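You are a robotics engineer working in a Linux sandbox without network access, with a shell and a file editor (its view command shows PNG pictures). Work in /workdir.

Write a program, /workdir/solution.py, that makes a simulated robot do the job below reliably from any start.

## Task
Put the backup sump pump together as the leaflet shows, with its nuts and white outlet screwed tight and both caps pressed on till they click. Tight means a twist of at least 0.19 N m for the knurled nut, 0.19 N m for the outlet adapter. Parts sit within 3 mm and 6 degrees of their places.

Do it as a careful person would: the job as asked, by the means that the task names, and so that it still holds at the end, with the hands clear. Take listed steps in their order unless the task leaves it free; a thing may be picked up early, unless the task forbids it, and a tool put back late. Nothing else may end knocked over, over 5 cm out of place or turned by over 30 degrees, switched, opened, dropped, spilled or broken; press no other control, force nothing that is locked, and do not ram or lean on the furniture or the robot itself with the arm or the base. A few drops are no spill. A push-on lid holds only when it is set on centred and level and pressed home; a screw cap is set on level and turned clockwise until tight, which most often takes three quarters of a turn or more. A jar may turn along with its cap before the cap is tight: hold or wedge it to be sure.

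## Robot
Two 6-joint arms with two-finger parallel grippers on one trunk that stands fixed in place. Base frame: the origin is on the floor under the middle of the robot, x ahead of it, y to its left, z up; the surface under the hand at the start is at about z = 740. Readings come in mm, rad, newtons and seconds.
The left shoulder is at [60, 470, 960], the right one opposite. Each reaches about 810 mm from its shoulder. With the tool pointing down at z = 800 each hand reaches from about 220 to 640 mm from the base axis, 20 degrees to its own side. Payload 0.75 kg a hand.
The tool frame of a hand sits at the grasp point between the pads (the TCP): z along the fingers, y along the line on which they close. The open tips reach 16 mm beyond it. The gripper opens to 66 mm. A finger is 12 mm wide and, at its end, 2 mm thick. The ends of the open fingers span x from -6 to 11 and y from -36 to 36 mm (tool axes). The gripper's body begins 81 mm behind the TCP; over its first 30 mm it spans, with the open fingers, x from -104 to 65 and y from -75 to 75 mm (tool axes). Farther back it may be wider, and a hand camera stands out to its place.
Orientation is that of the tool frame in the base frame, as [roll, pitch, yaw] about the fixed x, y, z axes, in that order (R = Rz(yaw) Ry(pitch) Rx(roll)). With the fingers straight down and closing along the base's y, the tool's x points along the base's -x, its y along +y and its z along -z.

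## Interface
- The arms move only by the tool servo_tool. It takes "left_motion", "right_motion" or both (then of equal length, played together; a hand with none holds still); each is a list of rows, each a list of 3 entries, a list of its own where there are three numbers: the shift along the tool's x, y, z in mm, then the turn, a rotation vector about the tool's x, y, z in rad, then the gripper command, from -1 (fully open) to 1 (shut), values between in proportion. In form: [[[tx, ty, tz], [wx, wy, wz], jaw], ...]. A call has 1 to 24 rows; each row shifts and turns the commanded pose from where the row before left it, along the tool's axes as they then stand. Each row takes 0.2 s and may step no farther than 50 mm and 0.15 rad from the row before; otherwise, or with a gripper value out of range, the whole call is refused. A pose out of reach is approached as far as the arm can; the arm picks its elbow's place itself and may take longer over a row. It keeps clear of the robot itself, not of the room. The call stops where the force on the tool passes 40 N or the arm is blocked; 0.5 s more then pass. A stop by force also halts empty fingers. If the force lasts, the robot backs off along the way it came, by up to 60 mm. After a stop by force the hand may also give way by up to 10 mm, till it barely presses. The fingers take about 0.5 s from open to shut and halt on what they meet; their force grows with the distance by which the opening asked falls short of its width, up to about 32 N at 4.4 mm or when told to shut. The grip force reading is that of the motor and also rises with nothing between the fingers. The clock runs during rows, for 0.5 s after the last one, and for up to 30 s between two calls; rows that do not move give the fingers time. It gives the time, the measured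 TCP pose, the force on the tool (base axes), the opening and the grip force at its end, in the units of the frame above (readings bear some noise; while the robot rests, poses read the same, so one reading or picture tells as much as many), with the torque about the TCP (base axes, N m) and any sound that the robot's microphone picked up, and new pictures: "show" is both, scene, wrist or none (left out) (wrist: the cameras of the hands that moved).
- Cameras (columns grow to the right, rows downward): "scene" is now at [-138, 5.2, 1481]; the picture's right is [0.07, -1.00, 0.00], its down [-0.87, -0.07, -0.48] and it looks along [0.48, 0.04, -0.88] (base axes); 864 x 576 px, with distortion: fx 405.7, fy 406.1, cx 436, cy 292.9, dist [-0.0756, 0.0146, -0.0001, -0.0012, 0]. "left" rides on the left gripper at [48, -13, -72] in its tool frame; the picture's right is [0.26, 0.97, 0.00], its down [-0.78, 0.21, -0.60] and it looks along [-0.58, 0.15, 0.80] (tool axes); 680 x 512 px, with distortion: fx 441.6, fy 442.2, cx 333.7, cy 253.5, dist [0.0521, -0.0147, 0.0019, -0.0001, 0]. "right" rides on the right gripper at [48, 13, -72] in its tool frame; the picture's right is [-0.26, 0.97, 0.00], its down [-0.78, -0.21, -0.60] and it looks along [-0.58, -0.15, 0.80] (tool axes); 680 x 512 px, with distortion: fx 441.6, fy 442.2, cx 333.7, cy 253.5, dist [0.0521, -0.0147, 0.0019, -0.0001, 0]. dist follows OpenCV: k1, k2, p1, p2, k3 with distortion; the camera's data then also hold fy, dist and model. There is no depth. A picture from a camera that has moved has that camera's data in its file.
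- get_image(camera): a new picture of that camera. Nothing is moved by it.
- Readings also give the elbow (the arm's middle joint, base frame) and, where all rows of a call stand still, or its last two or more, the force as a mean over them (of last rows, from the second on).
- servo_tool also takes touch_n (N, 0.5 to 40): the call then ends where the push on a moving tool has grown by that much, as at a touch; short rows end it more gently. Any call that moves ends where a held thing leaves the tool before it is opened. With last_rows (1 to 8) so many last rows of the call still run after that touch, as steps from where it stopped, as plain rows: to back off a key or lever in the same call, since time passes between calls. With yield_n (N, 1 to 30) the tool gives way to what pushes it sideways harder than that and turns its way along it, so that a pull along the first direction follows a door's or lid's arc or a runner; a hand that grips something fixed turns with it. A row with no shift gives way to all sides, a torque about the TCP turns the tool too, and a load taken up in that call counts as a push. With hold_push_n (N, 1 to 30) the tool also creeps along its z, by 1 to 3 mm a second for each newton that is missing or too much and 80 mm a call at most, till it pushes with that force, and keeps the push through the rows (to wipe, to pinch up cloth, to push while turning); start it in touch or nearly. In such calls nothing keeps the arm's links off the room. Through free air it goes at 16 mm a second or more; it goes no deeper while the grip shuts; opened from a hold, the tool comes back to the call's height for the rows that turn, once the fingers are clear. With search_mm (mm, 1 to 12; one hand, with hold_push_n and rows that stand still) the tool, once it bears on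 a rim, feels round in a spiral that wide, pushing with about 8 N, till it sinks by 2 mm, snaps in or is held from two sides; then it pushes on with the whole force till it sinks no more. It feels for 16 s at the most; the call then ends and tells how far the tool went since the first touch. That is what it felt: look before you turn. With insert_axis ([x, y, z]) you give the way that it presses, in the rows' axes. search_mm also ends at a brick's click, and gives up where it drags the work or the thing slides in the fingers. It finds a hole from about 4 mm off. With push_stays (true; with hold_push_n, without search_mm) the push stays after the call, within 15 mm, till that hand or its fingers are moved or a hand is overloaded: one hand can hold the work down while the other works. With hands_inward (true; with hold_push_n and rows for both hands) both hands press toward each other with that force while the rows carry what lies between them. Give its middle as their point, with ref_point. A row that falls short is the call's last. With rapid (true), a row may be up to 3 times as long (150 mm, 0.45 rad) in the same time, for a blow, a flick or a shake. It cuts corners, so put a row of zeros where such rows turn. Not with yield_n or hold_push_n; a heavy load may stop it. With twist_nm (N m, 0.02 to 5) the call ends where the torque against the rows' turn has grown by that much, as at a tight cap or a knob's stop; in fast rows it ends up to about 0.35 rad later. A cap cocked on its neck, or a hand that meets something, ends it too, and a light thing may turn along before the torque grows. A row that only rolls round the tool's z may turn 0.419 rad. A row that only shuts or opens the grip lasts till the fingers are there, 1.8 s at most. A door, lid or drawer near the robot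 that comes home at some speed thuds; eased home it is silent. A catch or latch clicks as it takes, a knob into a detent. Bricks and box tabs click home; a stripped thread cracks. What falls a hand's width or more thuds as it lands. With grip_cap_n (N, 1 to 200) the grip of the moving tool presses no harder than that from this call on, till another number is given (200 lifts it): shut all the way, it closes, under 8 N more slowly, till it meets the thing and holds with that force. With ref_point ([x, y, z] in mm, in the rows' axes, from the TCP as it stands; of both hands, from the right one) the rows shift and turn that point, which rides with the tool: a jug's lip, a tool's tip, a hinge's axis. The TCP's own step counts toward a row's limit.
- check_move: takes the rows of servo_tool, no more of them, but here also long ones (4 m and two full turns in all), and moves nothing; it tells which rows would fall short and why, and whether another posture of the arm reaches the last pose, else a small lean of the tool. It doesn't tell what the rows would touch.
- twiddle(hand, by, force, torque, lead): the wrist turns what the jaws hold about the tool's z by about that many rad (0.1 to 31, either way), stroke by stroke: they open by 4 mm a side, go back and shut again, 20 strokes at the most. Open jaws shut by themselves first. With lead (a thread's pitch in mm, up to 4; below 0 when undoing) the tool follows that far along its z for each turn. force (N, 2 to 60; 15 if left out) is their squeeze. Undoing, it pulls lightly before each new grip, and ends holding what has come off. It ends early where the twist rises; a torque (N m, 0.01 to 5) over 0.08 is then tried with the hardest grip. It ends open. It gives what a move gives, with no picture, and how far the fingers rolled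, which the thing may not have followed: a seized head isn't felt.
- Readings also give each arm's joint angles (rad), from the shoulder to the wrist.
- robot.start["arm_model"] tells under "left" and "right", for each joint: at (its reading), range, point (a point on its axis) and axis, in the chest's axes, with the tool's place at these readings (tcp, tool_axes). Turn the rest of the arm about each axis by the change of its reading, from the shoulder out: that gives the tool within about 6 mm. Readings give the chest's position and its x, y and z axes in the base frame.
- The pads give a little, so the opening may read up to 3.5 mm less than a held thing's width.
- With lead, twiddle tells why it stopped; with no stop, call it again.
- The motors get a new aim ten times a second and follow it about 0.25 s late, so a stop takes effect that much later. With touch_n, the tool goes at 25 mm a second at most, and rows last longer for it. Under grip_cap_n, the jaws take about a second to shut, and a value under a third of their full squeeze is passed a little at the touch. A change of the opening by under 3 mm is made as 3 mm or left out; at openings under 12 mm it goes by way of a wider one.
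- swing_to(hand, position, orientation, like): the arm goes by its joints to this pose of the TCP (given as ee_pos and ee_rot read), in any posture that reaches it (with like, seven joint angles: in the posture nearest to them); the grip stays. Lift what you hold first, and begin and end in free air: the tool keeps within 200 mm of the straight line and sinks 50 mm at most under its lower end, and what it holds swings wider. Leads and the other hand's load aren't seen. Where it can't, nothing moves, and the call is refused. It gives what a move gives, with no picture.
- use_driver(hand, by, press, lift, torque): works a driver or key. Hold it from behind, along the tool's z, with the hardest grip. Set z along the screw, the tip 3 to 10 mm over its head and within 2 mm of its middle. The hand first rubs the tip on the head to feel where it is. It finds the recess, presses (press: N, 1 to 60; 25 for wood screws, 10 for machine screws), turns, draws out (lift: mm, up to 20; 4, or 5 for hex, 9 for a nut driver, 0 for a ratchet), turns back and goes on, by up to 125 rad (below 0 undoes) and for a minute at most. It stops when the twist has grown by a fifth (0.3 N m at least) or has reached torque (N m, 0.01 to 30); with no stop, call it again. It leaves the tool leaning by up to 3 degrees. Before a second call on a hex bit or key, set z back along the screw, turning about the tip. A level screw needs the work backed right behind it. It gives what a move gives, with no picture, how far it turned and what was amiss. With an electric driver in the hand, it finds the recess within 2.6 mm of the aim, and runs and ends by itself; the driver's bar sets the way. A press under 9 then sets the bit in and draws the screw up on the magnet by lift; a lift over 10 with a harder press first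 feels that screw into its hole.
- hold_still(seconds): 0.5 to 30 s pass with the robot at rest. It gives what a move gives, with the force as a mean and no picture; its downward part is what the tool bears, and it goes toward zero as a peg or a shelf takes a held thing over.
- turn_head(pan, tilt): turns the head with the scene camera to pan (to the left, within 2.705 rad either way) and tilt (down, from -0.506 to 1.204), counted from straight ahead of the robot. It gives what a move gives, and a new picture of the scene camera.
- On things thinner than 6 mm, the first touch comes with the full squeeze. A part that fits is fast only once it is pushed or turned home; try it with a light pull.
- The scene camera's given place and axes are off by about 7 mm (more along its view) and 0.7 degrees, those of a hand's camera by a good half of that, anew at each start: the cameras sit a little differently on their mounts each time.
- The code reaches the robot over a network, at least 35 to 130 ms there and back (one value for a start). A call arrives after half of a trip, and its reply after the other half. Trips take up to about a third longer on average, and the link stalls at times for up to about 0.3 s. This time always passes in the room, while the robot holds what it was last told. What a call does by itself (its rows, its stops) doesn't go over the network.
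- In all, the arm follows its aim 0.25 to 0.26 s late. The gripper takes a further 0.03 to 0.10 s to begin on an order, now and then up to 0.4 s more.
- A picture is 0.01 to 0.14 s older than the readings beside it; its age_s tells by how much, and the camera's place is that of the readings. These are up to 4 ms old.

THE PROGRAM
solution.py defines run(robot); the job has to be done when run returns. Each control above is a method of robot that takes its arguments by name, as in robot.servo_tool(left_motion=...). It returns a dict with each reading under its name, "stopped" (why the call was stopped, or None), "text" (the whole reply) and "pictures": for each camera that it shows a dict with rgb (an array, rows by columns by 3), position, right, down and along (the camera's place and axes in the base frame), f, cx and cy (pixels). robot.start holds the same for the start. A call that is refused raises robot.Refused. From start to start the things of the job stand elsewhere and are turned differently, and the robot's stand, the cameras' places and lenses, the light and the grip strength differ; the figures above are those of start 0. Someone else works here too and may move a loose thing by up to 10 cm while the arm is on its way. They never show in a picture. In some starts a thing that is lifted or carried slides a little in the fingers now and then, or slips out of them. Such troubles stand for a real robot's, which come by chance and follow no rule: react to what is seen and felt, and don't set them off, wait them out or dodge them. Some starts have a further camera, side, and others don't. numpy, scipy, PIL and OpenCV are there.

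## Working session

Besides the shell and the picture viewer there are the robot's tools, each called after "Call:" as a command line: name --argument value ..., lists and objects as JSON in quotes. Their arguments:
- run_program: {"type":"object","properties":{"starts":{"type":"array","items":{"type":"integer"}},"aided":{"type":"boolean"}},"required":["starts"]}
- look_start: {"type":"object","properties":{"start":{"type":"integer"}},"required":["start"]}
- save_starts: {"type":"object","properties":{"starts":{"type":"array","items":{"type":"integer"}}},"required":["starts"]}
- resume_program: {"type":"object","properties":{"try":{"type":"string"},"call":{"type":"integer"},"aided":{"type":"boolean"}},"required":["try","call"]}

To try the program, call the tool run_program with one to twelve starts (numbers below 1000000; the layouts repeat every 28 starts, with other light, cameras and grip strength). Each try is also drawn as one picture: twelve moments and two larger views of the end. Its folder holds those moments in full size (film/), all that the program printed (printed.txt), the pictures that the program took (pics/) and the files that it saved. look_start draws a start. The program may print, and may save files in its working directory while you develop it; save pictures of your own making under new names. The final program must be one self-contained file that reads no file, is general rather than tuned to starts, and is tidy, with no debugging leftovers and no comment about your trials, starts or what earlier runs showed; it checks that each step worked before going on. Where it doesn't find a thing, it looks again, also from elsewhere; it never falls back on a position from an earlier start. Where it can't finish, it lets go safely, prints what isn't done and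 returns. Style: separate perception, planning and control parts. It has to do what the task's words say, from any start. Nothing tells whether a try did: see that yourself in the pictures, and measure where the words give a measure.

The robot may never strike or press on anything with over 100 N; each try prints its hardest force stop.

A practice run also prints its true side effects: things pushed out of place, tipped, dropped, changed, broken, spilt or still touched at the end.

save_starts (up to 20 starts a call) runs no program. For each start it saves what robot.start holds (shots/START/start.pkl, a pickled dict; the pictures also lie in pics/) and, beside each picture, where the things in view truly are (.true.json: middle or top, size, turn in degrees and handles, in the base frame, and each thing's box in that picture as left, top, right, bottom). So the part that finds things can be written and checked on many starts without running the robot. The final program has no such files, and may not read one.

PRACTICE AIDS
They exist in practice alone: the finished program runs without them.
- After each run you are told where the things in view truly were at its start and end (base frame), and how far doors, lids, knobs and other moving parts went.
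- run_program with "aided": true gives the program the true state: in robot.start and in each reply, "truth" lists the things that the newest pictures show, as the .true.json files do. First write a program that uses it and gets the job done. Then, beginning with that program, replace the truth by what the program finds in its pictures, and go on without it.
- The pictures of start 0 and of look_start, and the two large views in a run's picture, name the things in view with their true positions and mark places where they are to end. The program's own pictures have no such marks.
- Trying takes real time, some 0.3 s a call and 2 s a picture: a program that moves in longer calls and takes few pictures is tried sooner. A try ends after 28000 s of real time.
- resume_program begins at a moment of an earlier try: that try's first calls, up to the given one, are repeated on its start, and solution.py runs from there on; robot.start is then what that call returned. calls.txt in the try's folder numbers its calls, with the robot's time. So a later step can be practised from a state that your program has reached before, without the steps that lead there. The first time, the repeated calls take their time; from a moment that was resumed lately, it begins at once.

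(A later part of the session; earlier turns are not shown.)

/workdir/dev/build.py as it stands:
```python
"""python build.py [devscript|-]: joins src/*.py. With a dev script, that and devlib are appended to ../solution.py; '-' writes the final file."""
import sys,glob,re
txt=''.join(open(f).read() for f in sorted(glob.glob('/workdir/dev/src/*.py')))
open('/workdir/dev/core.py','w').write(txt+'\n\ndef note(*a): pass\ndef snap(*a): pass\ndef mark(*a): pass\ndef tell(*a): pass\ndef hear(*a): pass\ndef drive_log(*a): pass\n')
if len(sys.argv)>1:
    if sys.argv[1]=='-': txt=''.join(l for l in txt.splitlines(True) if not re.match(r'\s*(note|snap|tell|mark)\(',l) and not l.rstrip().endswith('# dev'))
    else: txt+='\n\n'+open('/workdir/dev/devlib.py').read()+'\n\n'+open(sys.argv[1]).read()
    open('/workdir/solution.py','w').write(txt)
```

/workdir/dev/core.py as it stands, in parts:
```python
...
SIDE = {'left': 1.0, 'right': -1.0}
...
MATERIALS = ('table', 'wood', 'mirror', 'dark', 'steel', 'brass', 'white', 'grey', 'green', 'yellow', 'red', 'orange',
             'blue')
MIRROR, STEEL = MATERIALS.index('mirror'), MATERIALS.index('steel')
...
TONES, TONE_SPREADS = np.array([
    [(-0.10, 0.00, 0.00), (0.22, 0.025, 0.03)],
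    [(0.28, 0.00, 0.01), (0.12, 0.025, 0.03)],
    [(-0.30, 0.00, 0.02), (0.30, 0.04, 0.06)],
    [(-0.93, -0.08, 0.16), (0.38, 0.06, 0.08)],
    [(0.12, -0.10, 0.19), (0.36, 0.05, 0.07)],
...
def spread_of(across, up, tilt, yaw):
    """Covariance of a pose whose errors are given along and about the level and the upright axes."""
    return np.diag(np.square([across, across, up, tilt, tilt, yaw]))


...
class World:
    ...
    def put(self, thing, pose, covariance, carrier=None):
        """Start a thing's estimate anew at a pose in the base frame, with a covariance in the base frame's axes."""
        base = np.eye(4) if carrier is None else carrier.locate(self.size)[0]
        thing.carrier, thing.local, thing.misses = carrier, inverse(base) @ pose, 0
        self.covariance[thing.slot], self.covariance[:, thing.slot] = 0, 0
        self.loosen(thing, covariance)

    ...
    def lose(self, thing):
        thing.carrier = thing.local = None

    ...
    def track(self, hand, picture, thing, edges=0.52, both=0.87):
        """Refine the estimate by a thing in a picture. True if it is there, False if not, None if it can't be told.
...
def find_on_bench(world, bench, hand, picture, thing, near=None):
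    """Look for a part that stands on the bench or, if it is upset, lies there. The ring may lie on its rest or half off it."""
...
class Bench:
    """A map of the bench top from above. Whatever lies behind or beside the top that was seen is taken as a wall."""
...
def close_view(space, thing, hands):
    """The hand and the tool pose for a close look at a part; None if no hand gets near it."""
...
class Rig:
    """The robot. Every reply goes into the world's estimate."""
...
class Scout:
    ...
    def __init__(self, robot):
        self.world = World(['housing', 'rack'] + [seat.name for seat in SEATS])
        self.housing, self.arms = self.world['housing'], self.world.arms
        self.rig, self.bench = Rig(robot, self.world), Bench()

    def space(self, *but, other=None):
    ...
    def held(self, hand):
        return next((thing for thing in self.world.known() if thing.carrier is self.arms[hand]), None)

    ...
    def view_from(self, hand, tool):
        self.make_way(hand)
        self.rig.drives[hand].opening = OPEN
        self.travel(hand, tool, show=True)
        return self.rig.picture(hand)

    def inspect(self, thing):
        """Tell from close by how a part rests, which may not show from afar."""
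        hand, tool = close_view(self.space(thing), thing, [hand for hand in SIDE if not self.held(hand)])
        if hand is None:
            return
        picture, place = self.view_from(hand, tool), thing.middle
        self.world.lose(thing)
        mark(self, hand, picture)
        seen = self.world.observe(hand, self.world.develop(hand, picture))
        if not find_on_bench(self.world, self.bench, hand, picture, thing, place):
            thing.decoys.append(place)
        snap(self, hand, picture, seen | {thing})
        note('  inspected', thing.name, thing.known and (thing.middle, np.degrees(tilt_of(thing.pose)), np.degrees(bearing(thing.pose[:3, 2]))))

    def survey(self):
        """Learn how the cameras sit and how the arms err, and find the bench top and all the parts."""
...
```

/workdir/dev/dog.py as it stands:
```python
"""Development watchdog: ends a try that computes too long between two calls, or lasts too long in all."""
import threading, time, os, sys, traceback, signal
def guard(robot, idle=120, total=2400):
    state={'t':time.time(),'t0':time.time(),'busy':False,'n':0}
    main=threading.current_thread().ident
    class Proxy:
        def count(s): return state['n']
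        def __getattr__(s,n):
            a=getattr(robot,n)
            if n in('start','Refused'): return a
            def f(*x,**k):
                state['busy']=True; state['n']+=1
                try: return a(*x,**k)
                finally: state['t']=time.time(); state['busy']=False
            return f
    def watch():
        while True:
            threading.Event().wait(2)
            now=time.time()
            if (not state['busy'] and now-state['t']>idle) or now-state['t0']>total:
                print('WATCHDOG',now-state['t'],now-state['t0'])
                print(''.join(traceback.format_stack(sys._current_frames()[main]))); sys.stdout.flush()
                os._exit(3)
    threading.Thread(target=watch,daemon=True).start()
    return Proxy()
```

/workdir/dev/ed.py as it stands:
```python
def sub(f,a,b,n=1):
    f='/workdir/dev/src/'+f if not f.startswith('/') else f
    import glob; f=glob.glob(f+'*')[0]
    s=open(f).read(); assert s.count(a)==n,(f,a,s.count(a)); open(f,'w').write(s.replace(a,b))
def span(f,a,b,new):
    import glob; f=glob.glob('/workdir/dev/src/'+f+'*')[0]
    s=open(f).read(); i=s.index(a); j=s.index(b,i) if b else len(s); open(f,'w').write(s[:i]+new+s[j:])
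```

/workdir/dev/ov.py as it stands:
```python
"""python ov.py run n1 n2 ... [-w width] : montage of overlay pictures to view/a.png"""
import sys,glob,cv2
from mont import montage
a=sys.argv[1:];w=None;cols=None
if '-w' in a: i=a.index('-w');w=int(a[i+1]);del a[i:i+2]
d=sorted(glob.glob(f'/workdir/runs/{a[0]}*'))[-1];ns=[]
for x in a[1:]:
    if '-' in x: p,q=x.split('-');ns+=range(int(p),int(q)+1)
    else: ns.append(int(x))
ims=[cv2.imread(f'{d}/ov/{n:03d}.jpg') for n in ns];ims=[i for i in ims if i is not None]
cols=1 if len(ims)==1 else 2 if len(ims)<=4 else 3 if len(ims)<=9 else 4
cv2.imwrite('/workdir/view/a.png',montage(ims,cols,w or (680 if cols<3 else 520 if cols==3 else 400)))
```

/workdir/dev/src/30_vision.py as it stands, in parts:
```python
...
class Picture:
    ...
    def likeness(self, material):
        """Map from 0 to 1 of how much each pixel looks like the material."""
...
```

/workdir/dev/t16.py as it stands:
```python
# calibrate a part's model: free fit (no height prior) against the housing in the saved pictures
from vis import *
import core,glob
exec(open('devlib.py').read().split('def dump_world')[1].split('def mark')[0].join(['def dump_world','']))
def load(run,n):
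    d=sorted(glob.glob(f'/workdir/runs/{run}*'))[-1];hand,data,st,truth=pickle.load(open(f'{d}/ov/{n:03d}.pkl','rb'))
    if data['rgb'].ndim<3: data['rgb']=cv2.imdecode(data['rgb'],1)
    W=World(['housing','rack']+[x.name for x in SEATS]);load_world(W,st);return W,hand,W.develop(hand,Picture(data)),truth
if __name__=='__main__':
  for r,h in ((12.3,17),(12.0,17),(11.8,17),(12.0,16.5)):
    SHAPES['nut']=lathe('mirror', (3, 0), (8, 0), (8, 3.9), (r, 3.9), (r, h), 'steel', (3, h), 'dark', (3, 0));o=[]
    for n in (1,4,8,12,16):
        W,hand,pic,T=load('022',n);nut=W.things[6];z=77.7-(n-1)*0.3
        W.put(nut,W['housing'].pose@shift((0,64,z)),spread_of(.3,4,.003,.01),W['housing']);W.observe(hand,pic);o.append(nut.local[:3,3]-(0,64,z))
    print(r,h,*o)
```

```bash
cd /workdir/dev; W=190 ./lg 047_start2 | sed -n '/===== impeller/,$p' | head -80; cat src/45_bench.py
```

```text
 237.1 [real 226] ===== impeller
 237.1 leg impeller left goal 0.18 goal [0.  3.4] lean 0.0
 256.1     pic 52 left seen impeller | miss
 257.7     pic 53 left seen | miss impeller1
 257.7 SETBACK the impeller is not seen where it should be
 259.8 search [] left 79.81 [300.1 388.2 947.1]
 264.7 lost impeller
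 264.7     pic 54 left seen cap ring | miss
 264.7 search ['impeller'] left 27.75 [ 354.2  530.5 1054.7]
 272.6     pic 55 left seen cap motor ring | miss
 272.6 search ['impeller'] left 10.02 [ 439.2  449.4 1054.7]
 277.8     pic 56 left seen cap housing motor ring | miss
 277.8 search ['impeller'] left 5.3 [ 492.8  448.7 1041.8]
 285.2     pic 57 left seen cap impeller motor | miss
 295.1     pic 58 left seen cap impeller motor ring | miss
 295.1   inspected impeller False
 295.1 search ['impeller'] left 4.36 [501.2  -8.9 904.2]
 305.6     pic 59 left seen float rack rod riser stop adapter | miss
 305.6 search ['impeller'] left 3.91 [341.1  54.9 947.1]
 315.5     pic 60 left seen bumper nut nut ring rack housing shaft | miss
 315.5 search ['impeller'] left 2.77 [565.7 639.8 904.2]
 326.7     pic 61 left seen | miss
 326.7 search ['impeller'] left 2.51 [ 280.1  119.9 1054.7]
 337.9     pic 62 left seen bumper nut poppet stop motor rack nut housing shaft adapter | miss
 337.9 search ['impeller'] left 79.81 [300.1 388.2 947.1]
 345.5     pic 63 left seen cap ring | miss
 345.5 search ['impeller'] left 27.93 [ 354.2  530.5 1054.7]
 352.6     pic 64 left seen cap motor ring | miss
 352.6 search ['impeller'] left 10.11 [ 492.8  448.7 1041.8]
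 359.8     pic 65 left seen cap impeller motor | miss
 369.3     pic 66 left seen cap impeller motor ring | miss
 369.3   inspected impeller False
 369.3 search ['impeller'] left 5.26 [ 439.2  449.4 1054.7]
 378.3     pic 67 left seen cap housing motor ring | miss
 378.3 search ['impeller'] left 4.36 [501.2  -8.9 904.2]
 387.3     pic 68 left seen float rack rod riser stop adapter | miss
 387.3 search ['impeller'] left 3.9 [341.1  54.9 947.1]
 397.1     pic 69 left seen bumper nut nut ring motor rack housing shaft | miss
 397.1 search ['impeller'] left 2.79 [565.7 639.8 904.2]
 408.3     pic 70 left seen | miss
 408.3 search ['impeller'] left 2.47 [ 355.3  449.6 1054.7]
 415.7     pic 71 left seen nut ring motor cap housing | miss
 415.7 search ['impeller'] left 2.33 [409.  156.9 904.2]
 425.0     pic 72 left seen stop nut poppet rack nut riser housing shaft adapter | miss
 425.0 search ['impeller'] right 2.87 [ 549.9 -339.5  947.1]
 443.4     pic 73 right seen rack float | miss
 443.4 search ['impeller'] left 79.81 [300.1 388.2 947.1]
 458.3     pic 74 left seen cap ring | miss
 458.3 search ['impeller'] left 27.73 [ 354.2  530.5 1054.7]
 465.6     pic 75 left seen cap motor ring | miss
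 465.6 search ['impeller'] left 10.04 [ 439.2  449.4 1054.7]
 470.7     pic 76 left seen cap ring housing motor | miss
 470.7 search ['impeller'] left 5.25 [ 492.8  448.7 1041.8]
 478.1     pic 77 left seen cap impeller motor | miss
 487.7     pic 78 left seen cap impeller motor ring | miss
 487.7   inspected impeller False
 487.7 search ['impeller'] left 4.36 [501.2  -8.9 904.2]
 498.2     pic 79 left seen float rack rod riser stop adapter | miss
 498.2 search ['impeller'] left 3.91 [341.1  54.9 947.1]
 508.0     pic 80 left seen bumper nut nut ring rack housing shaft | miss
 508.0 search ['impeller'] left 2.8 [565.7 639.8 904.2]
 519.1     pic 81 left seen | miss
 519.1 search ['impeller'] left 2.36 [ 355.3  449.6 1054.7]
 526.5     pic 82 left seen nut ring motor cap housing | miss
 526.5 search ['impeller'] left 2.34 [409.  156.9 904.2]
 535.9     pic 83 left seen stop nut poppet rack nut riser housing shaft adapter | miss
 535.9 search ['impeller'] left 1.91 [437.4 -89.5 904.2]
 544.9     pic 84 left seen float poppet rack rod nut adapter | miss
 544.9 GIVEN UP not found: impeller
 558.5 [real 470] == end


# ======================================================================================
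# Perception: finding things and the free bench top
# ======================================================================================

# The material by which a part is found, and two circles (radius, height) between which it shows.
BADGES = {
    'housing': ('dark', (68, 8), (68, 44)), 'impeller': ('yellow', (33, 3), (20, 7)), 'ring': ('red', (49, 2), (49, 5)),
    'motor': ('green', (50, 5), (24, 55)), 'nut': ('steel', (10, 17), (6, 17)), 'poppet': ('blue', (9, 10), (3, 34)),
    'adapter': ('white', (22, 6), (19, 44)), 'riser': ('grey', (13, 8), (13, 72)), 'rod': ('brass', (1, 25), (1, 128)),
    'bumper': ('dark', (8, 3), (8, 13)), 'float': ('orange', (19, 8), (19, 44)), 'cap': ('dark', (20, 4), (19, 18)),
    'stop': ('red', (7, 3), (7, 17)), 'lying nut': ('steel', (6, 6), (6, 15)), 'lying shaft': ('steel', (1, 6), (1, 70)),
}


def circle(radius, height, count=8):
    return radius * heading(np.arange(count) * 2 * np.pi / count) + (0, 0, height)


def unexplained(world, hand, picture):
    """Map of the pixels that show neither the fingers nor a known thing."""
    taken = np.zeros(picture.free.shape, np.uint8)
    for shape, pose in world.scene(hand):
        picture.mark(taken, carry(pose, shape.hull), 2)
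    return picture.free & (taken == 0)


def likely_poses(world, hand, picture, thing, rest, level, possible):
    """For a few of the possible places on a level, the poses of a part resting there that have its colour with bench top round it."""
    material, low, high = BADGES.get('lying ' * lies(rest) + thing.name) or BADGES[thing.name]
    outer, hollow, camera = thing.shape.solids[0, 3], thing.name == 'ring', world.arms[hand].camera()
    body, around = carry(rest, np.vstack([circle(*ring) for ring in np.linspace(low, high, 3)])), circle(1.15 * outer + 7, 0, 12)
    yaws = np.zeros(1)
    if lies(rest):
        around[:, X] *= (0.6 * thing.shape.height + 7) / (1.15 * outer + 7)
        yaws = np.linspace(0, 2 * np.pi, 2 * int(max(12, thing.shape.height / 3)), endpoint=False)
    colour = picture.likeness(MATERIALS.index(material)) * unexplained(world, hand, picture)
    pixels = picture.grid(3 if outer < 15 else 5).reshape(-1, 2)
    pixels = pixels[picture.at(cv2.blur(colour, (161, 161) if hollow else (13, 13)), pixels) > (0.02 if hollow else 0.2)]
    middles = world.on_plane(hand, picture.rays(pixels), level + body[:, Z].mean())
    middles = middles[possible(middles) & (norm(middles - camera[:3, 3]) < 750)]
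    sites = shift(middles)[:, None] @ turn(Z, yaws) @ shift(-body.mean(0))

    def mean(layer, points):
        return np.array([picture.at(layer, picture.project(carry(inverse(camera) @ column, points))).mean(1)
                         for column in sites.swapaxes(0, 1)]).T

    score = mean(colour, body) * (1 - mean(colour, around)) * np.minimum(1, mean(picture.likeness(0), around) / 0.35)
    groups = []
    while len(groups) < 3 and score.size and score.max() > (0.25 if thing.upset else 0.4):
        near = norm(middles - middles[score.max(1).argmax()]) < outer + 15 + lies(rest) * thing.shape.height / 2
        best = score * near[:, None]
        good = np.flatnonzero(best.max(0) > 0.5 * best.max())
        groups.append(sites[best.argmax(0)[good], good] @ rest)
        score[near] = 0
    return groups


def likely_yaws(picture, shape, pose):
    """Turns about its axis that bring a shape's side bodies onto their colours, best first."""
    sides = [face for face in shape.faces if norm(face[:2]) > 30 and face[2] == face[4] and face[5] > face[3]]
    points = np.vstack([circle(0.7 * r, (z0 + z1) / 2) + (x, y, 0) for x, y, r, z0, _, z1, _ in sides])
    weights = np.repeat([face[2] for face in sides], 8)
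    yaws = np.radians(np.arange(0, 360, 2.0))
    score = picture.at(picture.likeness(shape.materials[0]), picture.project(carry(pose @ turn(Z, yaws), points))) @ weights
    score = ndimage.gaussian_filter1d(score, 1.5, mode='wrap')
    peaks = np.flatnonzero(score == ndimage.maximum_filter1d(score, 41, mode='wrap'))
    return yaws[peaks[np.argsort(-score[peaks])][:2]]


def turn_motor_by_pins(world, hand, picture, motor):
    """Of the three turns that fit the motor's lugs, adopt the one that has its pins where the picture shows them."""
    poses = inverse(world.arms[hand].camera()) @ motor.pose @ turn(Z, np.radians([0, 120, 240]))
    pixels = picture.project(carry(poses, np.vstack([circle(1.5, 72) + (x, y, 0) for x, y in PINS])))
    brass = 1 - picture.at(picture.likeness(MATERIALS.index('dark')), pixels).mean(1)
    if picture.at(picture.free, pixels).all() and brass.max() > max(0.6, brass[0] + 0.2):
        world.spin(motor, turn(Z, np.radians(120 * brass.argmax())))


def adopt(world, hand, picture, thing, poses, covariance, reach):
    """Try a thing at each of these poses and keep the one that the picture bears out best, if any."""
    trials = []
    for pose in poses:
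        for _ in range(3):
            world.put(thing, pose, covariance(pose))
            fit, cover = world.measure(hand, picture, thing, reach) or (None, None)
            if not fit or cover.score < 0.5 or cover.on_bench < 0.3 or fit.quality < 0.35:
                break
            note('      ?', thing.name, pose[:3, 3], 't%d y%d' % (np.degrees(tilt_of(pose)), np.degrees(bearing(pose[:3, 2]))), 'q%.2f c%.2f s%.0f n%d sh%.2f b%.2f' % (fit.quality, cover.score, fit.surprise, fit.count, cover.share, cover.on_bench))
            if fit.quality > (0.62 if thing.upset else 0.7) and fit.surprise < 25 and cover.share > (0.55 if fit.count > 150 else 0.8):
                trials.append((fit.quality + cover.score - 0.03 * thing.fallen, pose, fit))
                break
            found = thing.at_rest(world.arms[hand].camera() @ fit.pose)
            pose = lift(pose[2, 3] - found[2, 3]) @ found
    if not trials:
        world.lose(thing)
        return False
    _, pose, fit = max(trials, key=lambda trial: trial[0])
    world.put(thing, pose, covariance(pose))
    world.absorb(hand, thing, fit)
    return True


def find_on_bench(world, bench, hand, picture, thing, near=None):
    """Look for a part that stands on the bench or, if it is upset, lies there. The ring may lie on its rest or half off it."""
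    level, up, tilt = {'ring': (TABLE + 9, 5.0, 0.15), 'rod': (TABLE + 4, 1.0, 0.015)}.get(thing.name, (TABLE, 0.3, 0.003))
    camera = world.arms[hand].camera()

    def possible(places):
        far_from_decoys = (norm(places[:, None, :2] - np.reshape(thing.decoys, (-1, 3))[:, :2]) > 25).all(1)
        close = near is None or norm(places - near) < 25 + thing.shape.height / 2
        return far_from_decoys & close & (not thing.upset or bench.at(bench.margin, places) > 6)

    groups = likely_poses(world, hand, picture, thing, np.eye(4), level, possible) if thing.name in BADGES else []
    if not thing.shape.round:
        groups = [pose @ turn(Z, likely_yaws(picture, thing.shape, inverse(camera) @ pose)) for pose, in groups]
    if thing.upset:
        groups += [poses for rest in thing.rests[1:] for poses in likely_poses(world, hand, picture, thing, rest, TABLE, possible)]
        groups = [[pose for poses in groups for pose in poses]]

    def covariance(pose):
        return spread_of(80, 0.4, 0.01, 0.3) if lies(pose) else spread_of(80, up, tilt, 0.01 if thing.shape.round else 0.3)

    return any(adopt(world, hand, picture, thing, poses, covariance,
                     4 + 0.1 * thing.shape.radius * picture.lens[0, 0] / norm(poses[0][:3, 3] - camera[:3, 3]))
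               for poses in groups if len(poses))


def find_rack(world, hand, picture):
    """Look round the rod for the rack that it stands in. The shaft, which is hard to see, stands at the other end."""
    rack, shaft, foot = world['rack'], world['shaft'], np.r_[world['rod'].place[:2], TABLE]
    poses = shift(foot) @ turn(Z, np.radians(np.arange(0, 360, 2.0))) @ shift((-IN_RACK['rod'][0], 0, 0))
    top = np.array([(x, y, 22) for x in range(-40, 81, 10) for y in (-15, 15)], float)
    brightness = [picture.at(picture.tone[..., 0], picture.project(carry(inverse(world.arms[hand].camera()) @ poses, points)))
                  for points in (top, top * (1, 1.7, 1))]
    score = np.clip(brightness[0] - brightness[1], 0, 0.3).mean(1) + 0.2 * np.exp(-((brightness[0] - picture.bench[0] - 0.3) / 0.15) ** 2).mean(1)
    if adopt(world, hand, picture, rack, poses[[score.argmax()]], lambda pose: spread_of(10, 0.3, 0.003, 0.1), 6) and not shaft.known:
        world.put(shaft, rack.pose @ shift(IN_RACK['shaft']), spread_of(0.6, 0.6, 0.015, 0.01), rack)
        shaft.haunt = (rack, IN_RACK['shaft'])


def find_in_haunt(world, hand, picture, thing):
    """Look for a part in the seat that it was last taken from or brought to."""
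    carrier, place = thing.haunt
    for height in (0, 8, 16) if carrier.known else ():
        world.put(thing, carrier.pose @ shift(place) @ lift(height), spread_of(0.8, 4.0, 0.03, 0.02), carrier)
        if world.track(hand, picture, thing, 0.72, 1.0):
            return True
    world.lose(thing)
    return False


def find_missing(world, bench, hand, picture, least=0.0):
    """Look for the things of at least this radius that have no known place, large ones first. Returns those found."""
    missing, failed = [thing for thing in world.things if thing.local is None and thing.shape.radius > least], {'rack'}
    for thing in sorted(missing, key=lambda thing: -thing.shape.radius):
        if thing.haunt and find_in_haunt(world, hand, picture, thing):
            continue
        if thing.name not in failed and not find_on_bench(world, bench, hand, picture, thing):
            failed.add(thing.name)
    if world['rod'].known and not world['rack'].known:
        find_rack(world, hand, picture)
    return [thing for thing in missing if thing.known]


def well_shown(picture, placed):
    """Whether a small part at each of these points of the camera's frame would show whole and large enough."""
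    if 'inner' not in picture.maps:
        picture.maps['inner'] = cv2.erode(picture.free.astype(np.uint8), np.ones((41, 41))) > 0
    return (placed[..., 2] > 100) & (norm(placed) < 520) & picture.at(picture.maps['inner'], picture.project(placed))


class Bench:
    """A map of the bench top from above. Whatever lies behind or beside the top that was seen is taken as a wall."""
    CELL, LOW, HIGH = 6.0, np.array([150.0, -780.0]), np.array([930.0, 840.0])

    def __init__(self):
        cells = np.stack(np.meshgrid(*map(np.arange, self.LOW, self.HIGH, [self.CELL] * 2), indexing='ij'), -1)
        self.points = np.concatenate([cells, np.full(cells.shape[:2] + (1,), TABLE)], -1)
        self.views, self.votes, self.searched, self.margin, self.bare = np.zeros((5, *cells.shape[:2]))
        self.rest = None
        self.room = np.full(cells.shape[:2], 1e3)

    def add(self, world, hand, picture):
        placed = carry(inverse(world.arms[hand].camera()), self.points)
        pixels = picture.project(placed)
        shown = (placed[..., 2] > 50) & (norm(placed) < 800) & picture.at(unexplained(world, hand, picture), pixels)
        tone = picture.at(picture.tone, pixels) - picture.bench
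        self.views += shown
        self.votes += shown & (norm(tone[..., 1:]) < 0.06) & (np.abs(tone[..., 0] + 0.15) < 0.65)
        self.searched += well_shown(picture, placed)

    def update(self, world):
        top = ndimage.binary_opening(self.votes > 0.4 * self.views)
        if self.rest is None and world['ring'].known:
            self.rest = world['ring'].place
        self.bare = ndimage.distance_transform_edt(ndimage.binary_closing(top)) * self.CELL
        if self.rest is not None:
            self.bare = np.minimum(self.bare, norm(self.points - self.rest) - 85)
        for thing in world.known():
            top |= norm(self.points - thing.place) < thing.shape.radius + 35
        top = ndimage.binary_closing(top, iterations=4)
        regions = ndimage.label(top)[0]
        top = ndimage.binary_fill_holes(regions == np.bincount(regions[top], minlength=1).argmax())
        open_ahead = np.maximum.accumulate(top[::-1])[::-1] & (np.maximum.accumulate(top, 0) <= top)
        walls = ndimage.binary_opening(~top & ~open_ahead, iterations=2)
        self.top, self.tall = top, walls  # dev
        self.margin = ndimage.distance_transform_edt(top) * self.CELL
        self.room = (ndimage.distance_transform_edt(~walls) - ndimage.distance_transform_edt(walls)) * self.CELL

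    def at(self, layer, points):
        index = np.clip(np.rint((points[..., :2] - self.LOW) / self.CELL), 0, np.array(layer.shape) - 1).astype(int)
        return layer[index[..., 0], index[..., 1]]

    def interest(self, near=None):
        """How much each cell is worth a look: on or just past the known top, seldom seen, and near a lost thing's place."""
        beyond = ndimage.distance_transform_edt((self.margin == 0)) * self.CELL
        worth = np.where(self.margin > 0, 1, (self.views == 0) * (beyond < 120)) * 0.3 ** self.searched
        return worth if near is None else worth * (0.02 + np.exp(-(norm(self.points - near) / 130) ** 4))
```

```bash
cd /workdir/dev; grep -n -B6 -A1 -E "pic (57|58) " ../runs/047_start2/log.txt | cut -c1-170; python ov.py 047_start2 57 58 -w 560; sed -n '/^def close_view/,/^def /p' src/50_plan.py; sed -n '/^def match_colours/,/^def match_edges/p' src/30_vision.py
```

```text
400- 277.8         housing q0.84 c0.96 s10 n32 sh0.11
401- 277.8     pic 56 left seen cap housing motor ring | miss
402- 277.8 search ['impeller'] left 5.3 [ 492.8  448.7 1041.8]
403- 285.2         motor q0.88 c0.90 s0 n72 sh0.38
404- 285.2         cap q1.00 c0.86 s0 n36 sh0.36
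405- 285.2       ? impeller [423.2 461.7 740. ] t0 y0 q0.96 c0.68 s0 n138 sh1.00 b0.97
406: 285.2     pic 57 left seen cap impeller motor | miss
407- 295.1         cap q0.93 c0.90 s0 n96 sh1.00
408- 295.1         ring q0.96 c0.89 s0 n121 sh0.70
409- 295.1         motor q0.88 c0.96 s0 n46 sh0.04
410: 295.1     pic 58 left seen cap impeller motor ring | miss
411- 295.1   inspected impeller False
def close_view(space, thing, hands):
    """The hand and the tool pose for a close look at a part; None if no hand gets near it."""
    options = []
    for hand in hands:
        ways = list(itertools.product((180, 220, 270), (-0.3, 0.1, 0.4, 0.7), (-0.7, 0.0, 0.7, 1.3)))
        tools = np.array([viewing(hand, thing.middle, *way) for way in ways])
        eyes = (tools @ nominal_mount(hand))[:, :3, 3]
        sight = space.distance(np.linspace(thing.middle + 25 * UP, eyes, 12).reshape(-1, 3)).reshape(12, -1).min(0)
        cost = space.posture_cost(hand, tools) + 0.04 * np.array(ways)[:, 0] + 0.3 * np.maximum(0, 22 - sight)
        cost[space.clearance(tools, hand_spheres(hand, OPEN)) < 20] = np.inf
        options += [(cost.min(), hand, tools[cost.argmin()])] if np.isfinite(cost.min()) else []
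    return min(options, key=lambda option: option[0], default=[None] * 3)[1:]


def best_view(space, hand, window, interest):
def match_colours(picture, shape, pose, others, reach=0.0):
    """Slide a shape's silhouette by up to reach pixels to where its colours are inside it and not round it."""
    hull = carry(pose, shape.hull)
    if hull[:, 2].max() < 20:
        return Cover()
    corners = picture.project(hull[hull[:, 2] > 10])
    pad = 4 + 0.08 * min(np.ptp(corners, axis=0).max(), 400)
    low, high = np.maximum(corners.min(0) - pad, -reach - 30), np.minimum(corners.max(0) + pad, picture.size + reach + 30)
    if (high - low < 4).any():
        return Cover()
    step = max(1.2, np.sqrt((high - low).prod() / 2500))
    grid = picture.grid(step, low, high)
    pixels = grid.reshape(-1, 2)
    _, owner, _, material = cast_scene([(shape, pose)] + others, picture.rays(pixels))
    own = owner == 0
    spread = [ndimage.binary_dilation(own.reshape(grid.shape[:2]), iterations=k).ravel() for k in (1, 2 + int(3 / step))]
    band = spread[1] & ~spread[0] & (owner < 0)
    own &= material != MIRROR
    if own.sum() < 8:
        return Cover()
    inside, outside = (np.flatnonzero(mask)[::1 + mask.sum() // 300] for mask in (own, band))
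    stride = max(1.0, reach / 10)
    offsets = picture.grid(stride, (-reach, -reach), (reach + 0.5, reach + 0.5)).reshape(-1, 2)

    def mean_likeness(points, materials):
        moved = pixels[points] + offsets[:, None]
        free, value = picture.at(picture.free, moved), np.zeros(moved.shape[:2])
        for kind in np.unique(materials):
            value[:, materials == kind] = picture.at(picture.likeness(kind), moved[:, materials == kind])
        return (value * free).sum(1) / (free.sum(1) + 1e-6), free.sum(1) / max(len(points), 1)

    filled, share = mean_likeness(inside, material[inside])
    spilt, _ = mean_likeness(outside, np.full(len(outside), np.bincount(material[own]).argmax()))
    score = filled * (1 - 0.8 * spilt)
    best = (score * np.minimum(1, share / max(0.5 * share.max(), 1e-6)) - 0.05 * norm(offsets) / (reach + 1)).argmax()
    on_bench = mean_likeness(outside, np.zeros(len(outside), int))[0][best]
    return Cover(score[best], offsets[best], share[best] * own.sum() * step ** 2, share[best], on_bench)


def match_edges(picture, shape, pose, others, reach=0.0):
```

View /workdir/view/a.png

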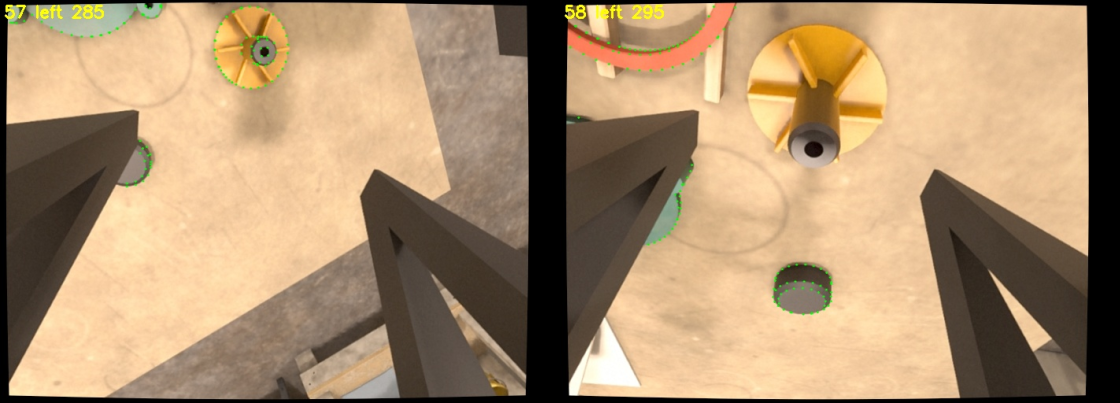

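```bash
cd /workdir/dev; sed -n 1,125p src/30_vision.py; cat > t51.py <<'EOF'
from t16 import *
import sys
run,n,mat=sys.argv[1],int(sys.argv[2]),sys.argv[3]
W,hand,pic,T=load(run,n)
L=pic.likeness(MATERIALS.index(mat));B=pic.likeness(0)
cv2.imwrite('/workdir/view/a.png',np.hstack([L*255,B*255]).astype(np.uint8))
print('bench',pic.bench)
for p in sys.argv[4:]:
    x,y=map(int,p.split(','));print(p,pic.tone[y,x],pic.tone[y,x]-pic.bench,L[y,x])
EOF
python t51.py 047_start2 58 yellow 350,70 280,80 350,150 450,100 450,200
```

```text
# ======================================================================================
# Perception: single pictures
# ======================================================================================

# Brightness, red over green and blue over green, as logarithms.
TONE_AXES = np.array([[1 / 3, 1 / 3, 1 / 3], [1, -1, 0], [0, -1, 1]], np.float32)
TONE_WEIGHTS = np.array([0.6, 1.3, 1.3])
# Each material's tone against that of the bench top, and its spread.
TONES, TONE_SPREADS = np.array([
    [(-0.10, 0.00, 0.00), (0.22, 0.025, 0.03)],
    [(0.28, 0.00, 0.01), (0.12, 0.025, 0.03)],
    [(-0.30, 0.00, 0.02), (0.30, 0.04, 0.06)],
    [(-0.93, -0.08, 0.16), (0.38, 0.06, 0.08)],
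    [(0.12, -0.10, 0.19), (0.36, 0.05, 0.07)],
    [(-0.50, 0.15, -0.50), (0.48, 0.10, 0.24)],
    [(0.05, -0.08, 0.15), (0.28, 0.035, 0.055)],
    [(-0.10, -0.09, 0.17), (0.24, 0.04, 0.06)],
    [(-0.58, -0.47, 0.13), (0.40, 0.14, 0.07)],
    [(-0.40, 0.24, -0.87), (0.36, 0.09, 0.34)],
    [(-0.52, 0.70, 0.00), (0.32, 0.18, 0.12)],
    [(-0.35, 0.50, -0.40), (0.30, 0.13, 0.18)],
    [(-0.48, -0.50, 0.66), (0.28, 0.14, 0.12)],
], np.float32).transpose(1, 0, 2)
SHINY = [MATERIALS.index(name) for name in ('mirror', 'steel', 'brass', 'grey')]
TONE_LOW, TONE_STEP, TONE_COUNT = np.float32([-2.0, -1.0, -1.8]), np.float32([0.1, 0.02, 0.025]), (32, 116, 120)


def likeness_tables():
    """For each material and each tone, how much that tone speaks for the material, from 0 to 1."""
    tones = TONE_LOW + TONE_STEP * np.indices(TONE_COUNT, np.float32).reshape(3, -1).T
    densities = np.array([(1 + (((tones - tone) / spread) ** 2).sum(1) / 8) ** -5.5 / spread.prod()
                          for tone, spread in zip(TONES, TONE_SPREADS)])
    densities[MIRROR] = 0
    return densities / (0.9 * densities + 0.1 * densities.max(0) + 0.5 * densities[0] * (densities != densities[0]) + 4)


LIKENESS = likeness_tables()


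class Picture:
    """One undistorted picture of a hand camera. Poses and points given to it are in the camera's frame."""

    def __init__(self, data):
        self.lens = np.array([[data['f'], 0, data['cx']], [0, data.get('fy', data['f']), data['cy']], [0, 0, 1.0]])
        distortion = np.array(data.get('dist', np.zeros(5)), float)
        self.rgb = cv2.undistort(np.ascontiguousarray(data['rgb']), self.lens, distortion)
        self.smooth = cv2.GaussianBlur(self.rgb.astype(np.float32), (0, 0), 0.7)
        self.tone = np.log(cv2.GaussianBlur(self.smooth, (0, 0), 0.8) + 12) @ TONE_AXES.T
        self.size = np.array(self.rgb.shape[1::-1])
        inside = cv2.undistort(np.full(self.rgb.shape[:2], 255, np.uint8), self.lens, distortion)
        self.free = cv2.erode(inside, np.ones((5, 5)), borderValue=0) > 250
        self.bench = np.zeros(3, np.float32)
        self.maps = {}
        self.data = data  # dev

    def project(self, points):
        pixels = points @ self.lens.T
        return pixels[..., :2] / np.maximum(pixels[..., 2:], 1e-3)

    def rays(self, pixels):
        return unit(np.c_[pixels, np.ones(len(pixels))] @ np.linalg.inv(self.lens).T)

    def grid(self, step, low=(0, 0), high=None):
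        high = self.size if high is None else high
        return np.stack(np.meshgrid(np.arange(low[0], high[0], step), np.arange(low[1], high[1], step)), -1)

    def at(self, layer, pixels):
        index = np.clip(np.rint(pixels), 0, self.size - 1).astype(int)
        return layer[index[..., 1], index[..., 0]]

    def mark(self, layer, points, margin):
        """Set a layer to 1 within the outline of the points and a margin round it."""
        if points[:, 2].mean() > 10:
            outline = cv2.convexHull(np.clip(self.project(points), -9000, 9000).astype(np.int32))
            cv2.fillConvexPoly(layer, outline, 1)
            cv2.polylines(layer, [outline], True, 1, 2 * margin)

    def hide_fingers(self, mount, width):
        hidden = np.zeros(self.free.shape, np.uint8)
        for side in (-1, 1):
            finger = [finger_point(side, corner, length, width) for corner in range(4) for length in (0, 80)]
            root = [(x, side * (width / 2 + y), z) for y in (8, 34)
                    for x, z in ((15, -32), (26, -44), (30, -56), (30, -70), (-10, -70), (-10, -32))]
            for points in (finger, root):
                self.mark(hidden, carry(inverse(mount), np.array(points, float)), 4)
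        self.free &= hidden == 0

    def hide_balls(self, centres, radii):
        hidden = np.zeros(self.free.shape, np.uint8)
        for centre, radius in zip(centres, radii):
            self.mark(hidden, centre + (radius + 2) * heading(np.arange(8) * np.pi / 4), 1)
        self.free &= hidden == 0

    def likeness(self, material):
        """Map from 0 to 1 of how much each pixel looks like the material."""
        if 'index' not in self.maps:
            index = np.rint((self.tone - self.bench - TONE_LOW) / TONE_STEP).astype(np.int32)
            self.maps['index'] = np.ravel_multi_index(np.moveaxis(index, -1, 0), TONE_COUNT, mode='clip')
        if material not in self.maps:
            self.maps[material] = LIKENESS[material][self.maps['index']]
        return self.maps[material]

    def find_edges(self, pixels, normals, behind, ahead, reach):
        """Offset along each normal to the likeliest edge between two materials, and its strength (0 for none)."""
        line = pixels[:, None] + normals[:, None] * np.arange(-reach - 2, reach + 3)[:, None]
        along = normals[:, None, ::-1] * (1, -1)
        colour = sum(cv2.remap(self.smooth, (line + along * k).astype(np.float32), None, cv2.INTER_LINEAR,
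                               borderMode=cv2.BORDER_REPLICATE) for k in (-1.5, 0, 1.5)) / 3
        step = colour[:, 2:] - colour[:, :-2]
        change = (step / ((colour[:, 2:] + colour[:, :-2]) / 2 + 12)) @ TONE_AXES.T * TONE_WEIGHTS
        expected = np.einsum('nsk,nk->ns', change, unit((TONES[ahead] - TONES[behind]) * TONE_WEIGHTS))
        shading, shiny = np.abs(change[..., 0]), np.isin(behind, SHINY) | np.isin(ahead, SHINY)
        expected = np.where(shiny[:, None], np.maximum(expected, 0.6 * shading), expected)
        contrast = np.where((behind == ahead)[:, None], shading, expected)[:, 1:-1].clip(0)
        size = norm(step)
        peak = (size[:, 1:-1] >= size[:, :-2]) & (size[:, 1:-1] > size[:, 2:]) & self.at(self.free, line[:, 2:-2])
        strength = peak * contrast / (contrast + 0.12)
        offsets = np.arange(-reach, reach + 1)
        best, rows = (strength * np.exp(-(offsets / reach) ** 2)).argmax(1), np.arange(len(pixels))
        before, top, after = (size[rows, best + k] for k in range(3))
        fine = np.clip(0.5 * (before - after) / np.minimum(before - 2 * top + after, -1e-6), -0.5, 0.5)
        return offsets[best] + fine, strength[rows, best] * (strength[rows, best] > 0.13)

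bench [ 5.26  0.23 -0.31]
350,70 [ 4.46  0.49 -1.85] [-0.79  0.26 -1.54] 0.5824842
280,80 [ 5.24  0.25 -0.54] [-0.01  0.02 -0.23] 0.14539866
350,150 [ 4.4   0.48 -1.01] [-0.85  0.25 -0.7 ] 0.8578122
450,100 [ 5.29  0.22 -0.32] [ 0.03 -0.01 -0.01] 8.835569e-05
450,200 [ 5.28  0.22 -0.3 ] [ 0.03 -0.01  0.01] 8.835569e-05
```

View /workdir/view/a.png

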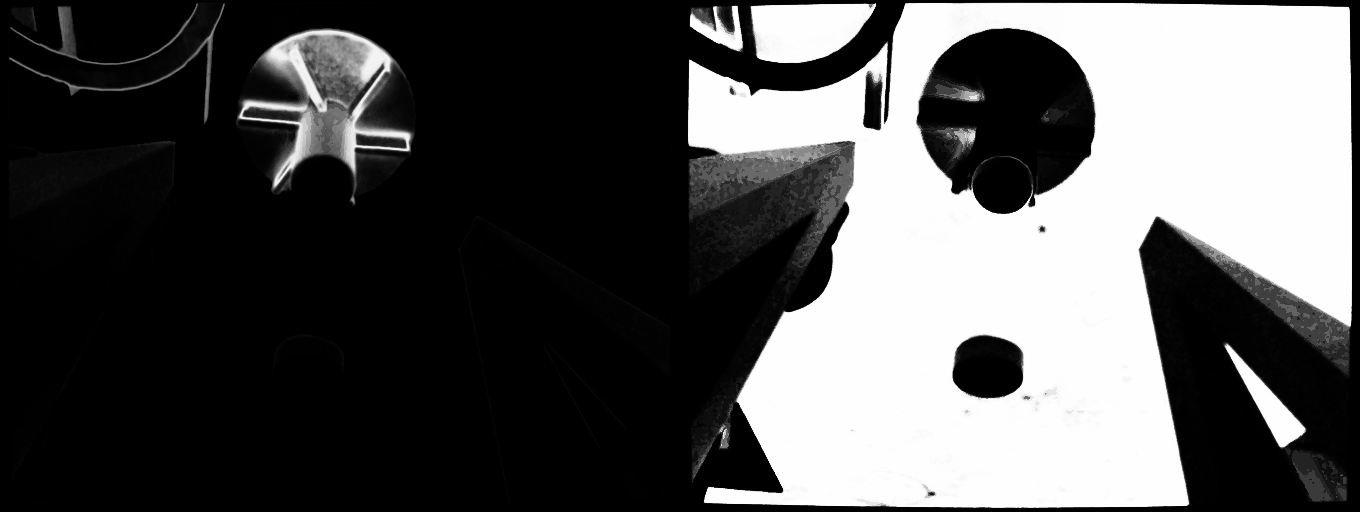

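```bash
cd /workdir/dev; cat > e8.py <<'EOF'
from ed import *
sub('30','''SHINY = [''','''YELLOW_IN_GLARE = np.array([(-0.03, 0.04, -0.3), (0.16, 0.045, 0.14)], np.float32)
SHINY = [''')
sub('30','''    densities = np.array([(1 + (((tones - tone) / spread) ** 2).sum(1) / 8) ** -5.5 / spread.prod()
                          for tone, spread in zip(TONES, TONE_SPREADS)])
    densities[MIRROR] = 0
''','''
    def density(tone, spread):
        return (1 + (((tones - tone) / spread) ** 2).sum(1) / 8) ** -5.5 / spread.prod()

    densities = np.array(list(map(density, TONES, TONE_SPREADS)))
    densities[MIRROR] = 0
    densities[MATERIALS.index('yellow')] += 0.15 * density(*YELLOW_IN_GLARE)
''')
sub('70','''        picture, place = self.view_from(hand, tool), thing.middle
''','''        picture, place, pose = self.view_from(hand, tool), thing.middle, thing.pose
''')
sub('70','''        if not find_on_bench(self.world, self.bench, hand, picture, thing, place):
            thing.decoys.append(place)
''','''        if not find_on_bench(self.world, self.bench, hand, picture, thing, place):
            self.world.put(thing, pose, spread_of(5, 0.4, 0.01, 0.1))
            if not self.world.track(hand, picture, thing, 0.75, 0.85):
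                self.world.lose(thing)
                thing.decoys.append(place)
''')
sub('50',"def close_view(space, thing, hands):\n    \"\"\"The hand and the tool pose for a close look at a part; None if no hand gets near it.\"\"\"","def close_view(space, thing, hands, chance):\n    \"\"\"The hand and the tool pose for a close look at a part, one of the good ones by chance; None if no hand gets near it.\"\"\"")
sub('50',"0.3 * np.maximum(0, 22 - sight)\n","0.3 * np.maximum(0, 22 - sight)\n        cost += chance.uniform(0, 3, len(cost))\n")
sub('70',"[hand for hand in SIDE if not self.held(hand)])\n        if hand is None","[hand for hand in SIDE if not self.held(hand)], self.chance)\n        if hand is None")
sub('70',"        self.rig, self.bench = Rig(robot, self.world), Bench()\n","        self.rig, self.bench, self.chance = Rig(robot, self.world), Bench(), np.random.default_rng(0)\n")
EOF
python e8.py; python build.py; python t51.py 047_start2 58 yellow 350,70 280,80 350,150 450,100 450,200; grep -n "rng\|random" src/*.py devlib.py; sed -n '/^def dump_world/,/^def mark/p;/^def checkpoint/,/^def guard/p' devlib.py | head -70
for s in 0 8; do W=170 ./lg 047_start$s | grep -B14 -A22 "SETBACK the right arm was stopped" | cut -c1-200; done
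```

```text
bench [ 5.26  0.23 -0.31]
350,70 [ 4.46  0.49 -1.85] [-0.79  0.26 -1.54] 0.5824854
280,80 [ 5.24  0.25 -0.54] [-0.01  0.02 -0.23] 0.96340644
350,150 [ 4.4   0.48 -1.01] [-0.85  0.25 -0.7 ] 0.85781944
450,100 [ 5.29  0.22 -0.32] [ 0.03 -0.01 -0.01] 0.00281766
450,200 [ 5.28  0.22 -0.3 ] [ 0.03 -0.01  0.01] 0.00281766
src/70_skills.py:13:        self.rig, self.bench, self.chance = Rig(robot, self.world), Bench(), np.random.default_rng(0)
def dump_world(W):
    idx=lambda c: None if c is None else c.hand if isinstance(c,ArmModel) else W.things.index(c)
    return dict(cov=W.covariance.copy(),arms={h:{k:v for k,v in a.__dict__.items() if k!='window'} for h,a in W.arms.items()},
                things=[dict({k:v for k,v in t.__dict__.items() if k not in('shape','carrier')},carrier=idx(t.carrier),haunt=t.haunt and (idx(t.haunt[0]),t.haunt[1])) for t in W.things])
def load_world(W,d):
    W.covariance=d['cov'].copy()
    for h,a in W.arms.items(): a.__dict__.update(d['arms'][h]);a.errors=a.errors.copy()
    for t,e in zip(W.things,d['things']):
        t.__dict__.update(e);c=e['carrier'];t.carrier=None if c is None else W.arms[c] if isinstance(c,str) else W.things[c];t.haunt=t.haunt and (W.things[t.haunt[0]],t.haunt[1])
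def mark(w,hand,pic):
def checkpoint(w,label,**extra):
    """Takes a hold_still call as a point to resume from."""
    w.rig.read(w.rig.robot.hold_still(seconds=0.5));os.makedirs('/workdir/dev/ck',exist_ok=True)
    plain={k:v for k,v in w.__dict__.items() if isinstance(v,(int,float,str,np.ndarray,tuple,set))}
    pickle.dump(dict(world=dump_world(w.world),bench=w.bench.__dict__,drives={h:d.__dict__ for h,d in w.rig.drives.items()},plain=plain,extra=extra,parts={k:w.world.things.index(t) for k,t in w.parts.items()},
                     windows={h:dict(a.window.data) for h,a in w.arms.items()},calls=w.rig.robot.count()+DEV.get('calls',0)),open('/workdir/dev/ck/%s.pkl'%key_of(w.rig.reply),'wb'))
    note('CHECKPOINT',label,'call',w.rig.robot.count()+DEV.get('calls',0),key_of(w.rig.reply))
def restore(w,key):
    key=min((f[:-4] for f in os.listdir('/workdir/dev/ck')),key=lambda k:norm((np.array(k.split('_'),float)-np.array(key.split('_'),float))*(100,1,1)))
    d=pickle.load(open('/workdir/dev/ck/%s.pkl'%key,'rb'));load_world(w.world,d['world']);w.bench.__dict__.update(d['bench']);w.__dict__.update(d['plain']);DEV['calls']=d['calls']
    w.parts={k:w.world.things[i] for k,i in d['parts'].items()}
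    for h in SIDE:
        w.rig.drives[h].__dict__.update(d['drives'][h]);a=w.arms[h];a.window=Picture(d['windows'][h]);a.window.hide_fingers(a.mount,OPEN)
    return d['extra']
def begin(robot,cls=None):
    w=DEV['w']=(cls or Job)(robot)
    if robot.start['clock']>0: return w,restore(w,key_of(robot.start))
    w.persist(w.survey);checkpoint(w,'survey');return w,{}
def compare(w,s):
    T=[t for t in true_things(s) if t['name'] in SHORT]
    for th in w.world.known():
        if th.name!='rack': M=min((true_pose(t) for t in T if SHORT[t['name']]==th.name),key=lambda M:norm(M[:3,3]-th.place));note('  est-true',th.name,th.place-M[:3,3],'' if th.shape.round else np.degrees(wrap(bearing(th.pose[:3,0])-bearing(M[:3,0]))))

def say(w,r,hand):
    note('  reply',r['stopped'],'|',' / '.join(l for l in r['text'].split('\n') if not l.startswith(('left_','right_','chest','clock','head'))),'F',r[hand+'_ft_force'],'M',r[hand+'_moment'],'w',r[hand+'_gripper_width'],'q',np.degrees(w.arms[hand].joints))
def drive_log(r):
    with open('drive.pkl','ab') as f: pickle.dump(r,f)
 714.3   shut nut 23.8 31.9
 716.1     pic 115 right seen nut | miss
 716.1   in hand [ 0.4 -0.1 -1.4 -0.4  1.  -0.1]
 720.3     pic 116 right seen cap nut housing | miss
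 722.0     pic 117 right seen housing cap nut motor | miss
 722.0   at [-0.4  0.2 27.4] tilt 0.3 [0. 0.]
 723.5     pic 118 right seen housing cap nut motor | miss
 723.5   at [ 0.1  0.7 14.4] tilt 0.15 [0. 0.]
 723.5   settle [-0.7  0.1 -0.6]
 725.2     pic 119 right seen housing cap motor | miss
 725.2 SETBACK the nut is not seen where it should be
 729.5 search [] left 78.24 [501.5 313.6 945.6]
 731.0   stop stopped in row 1 (right hand): the held thing left the tool; the commanded pose is now the measured one F [0.5, 0.3, -0.2] M [-0.09, 0.04, 0.03]
 731.7   anchor None [-0.  -0.1  0.1  0.1 -0.2 -0. ] F [0.6, 2.6, -2.7] M [0.08, -0.09, -0.05]
 731.7 SETBACK the right arm was stopped on its way
 734.5 search ['nut'] right 81.87 [ 317.3 -130.3  937.5]
 735.4   anchor None [ 0.  -0.  -0.   0.1 -0.3  0. ] F [5.4, 8.4, -0.1] M [0.02, 0.06, 0.01]
 740.8     pic 120 right seen bumper nut nut motor cap nut housing | miss
 740.8 search [] right 28.72 [ 403.5 -191.   904.2]
 747.9     pic 121 right seen bumper nut nut motor nut housing | miss
 747.9 [real 1011] ===== nut
 747.9   strokes left 26 0.0
 767.3     pic 122 left seen nut housing nut motor | miss
 769.6     pic 123 left seen housing nut motor | miss
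 769.6   settle [-0.4 -0.6  0.3]
 772.4   stroke h 5.82 angle 124.8 w 23.7 twist 0.03 lag 0.14 F [-6.7, 6.4, 2.1] off [-0.3  0.  16.8]
 776.9   stroke h 5.47 angle 124.49 w 23.4 twist 0.04 lag 0.18 F [-3.8, 4.6, 2.8] off [-0.2  0.1 16.7]
 781.5   stroke h 5.13 angle 124.82 w 23.4 twist 0.03 lag 0.11 F [-6.8, 6.8, 2.4] off [-0.1 -0.1 16.5]
 786.2   stroke h 4.78 angle 124.6 w 23.4 twist 0.03 lag 0.17 F [-9.0, 9.4, 3.9] off [-0.4  0.3 16.7]
 788.6     pic 124 left seen housing nut motor | miss
 788.6    TRUE pump motor in housing [-0.8 -0.1 52. ] foot [792.0, 865.0] tilt 0 yaw 91.0
 788.6    TRUE knurled nut in housing [-0.9 64.1 72. ] foot [812.0, 829.0] tilt 0 yaw -119.0
 788.6    TRUE knurled nut in housing [ 55.5 -31.9  77. ] foot [817.0, 834.0] tilt 0 yaw 98.0
 788.6    TRUE knurled nut in housing [-55.6 -31.9  72. ] foot [812.0, 829.0] tilt 0 yaw 27.0
 791.4   stroke h 4.42 angle 124.38 w 23.7 twist 0.04 lag 0.16 F [-5.7, 5.9, 1.3] off [-0.3 -0.3 14.9]
 796.1   stroke h 4.07 angle 124.47 w 23.8 twist 0.02 lag 0.15 F [-3.1, 3.1, 2.8] off [-0.3 -0.2 15.8]
 800.7   stroke h 3.73 angle 124.58 w 23.8 twist 0.02 lag 0.13 F [-8.4, 7.9, 1.8] off [-0.2  0.4 15.6]
 716.2     pic 110 right seen bumper nut rack rod adapter float | miss
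 716.2   inspected nut (array([ 360. , -273.5,  748.1]), 0.05808969456613755, 14.219385733302957)
 716.2 [real 898] ===== nut
 716.2 leg nut right goal 2.46 goal [0.  0.8] lean 30.0
 723.0     pic 111 right seen nut float | miss
 724.9     pic 112 right seen nut | miss
 724.9   settle [ 0.  -0.  -0.3]
 726.4     pic 113 right seen nut | miss
 726.4   settle [0.2 0.6 0.3]
 727.6   shut nut 23.2 32.8
 729.4     pic 114 right seen nut | miss
 729.4   in hand [ 0.4 -0.3  0.2  0.5  1.4  0.3]
 731.7   stop stopped in row 5 (right hand): the held thing left the tool; the commanded pose is now the measured one F [-3.9, -1.9, -0.1] M [0.14, -0.1, -0.03]
 732.5   anchor None [ 0. -0. -0.  0.  0. -0.] F [-0.3, 0.3, -0.6] M [-0.07, 0.13, -0.03]
 732.5 SETBACK the right arm was stopped on its way
 735.3 search ['nut'] left 76.12 [429.7  -6.4 904.2]
 736.2   anchor None [ 0.  -0.1 -0.   0.   0.1 -0. ] F [1.1, 0.2, -0.2] M [-0.05, 0.14, -0.01]
 752.8     pic 115 left seen poppet nut rack rod float riser adapter | miss
 770.3     pic 116 right seen nut float | miss
 770.3   inspected nut (array([ 315.7, -313.6,  748.2]), 179.98721636138055, -164.4001487056111)
 770.3 search [] left 25.21 [360.   -5.1 904.2]
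 787.3     pic 117 left seen nut stop rack float riser | miss
 787.3 [real 950] ===== nut
 787.3 leg nut right bench 22.23 goal [0.  0.8] lean 125.0
 809.3     pic 118 right seen nut | miss
 811.1     pic 119 right seen nut | miss
 811.1   settle [0.4 0.2 0.5]
 812.6     pic 120 right seen nut | miss
 812.6   settle [0.4 1.3 1.1]
 813.6   settle [0.1 0.9 0.6]
 814.6   shut nut 23.2 33.3
 816.4     pic 121 right seen nut | miss
 816.4   in hand [ 0.3  0.1  0.2  0.2 -0.1 -0.3]
 824.2     pic 122 right seen stop nut | miss
 828.6     pic 123 right seen stop nut | miss
 828.6 leg nut left bench 10.52 goal [0.  0.8] lean 45.0
 849.3     pic 124 left seen stop poppet nut adapter | miss
```

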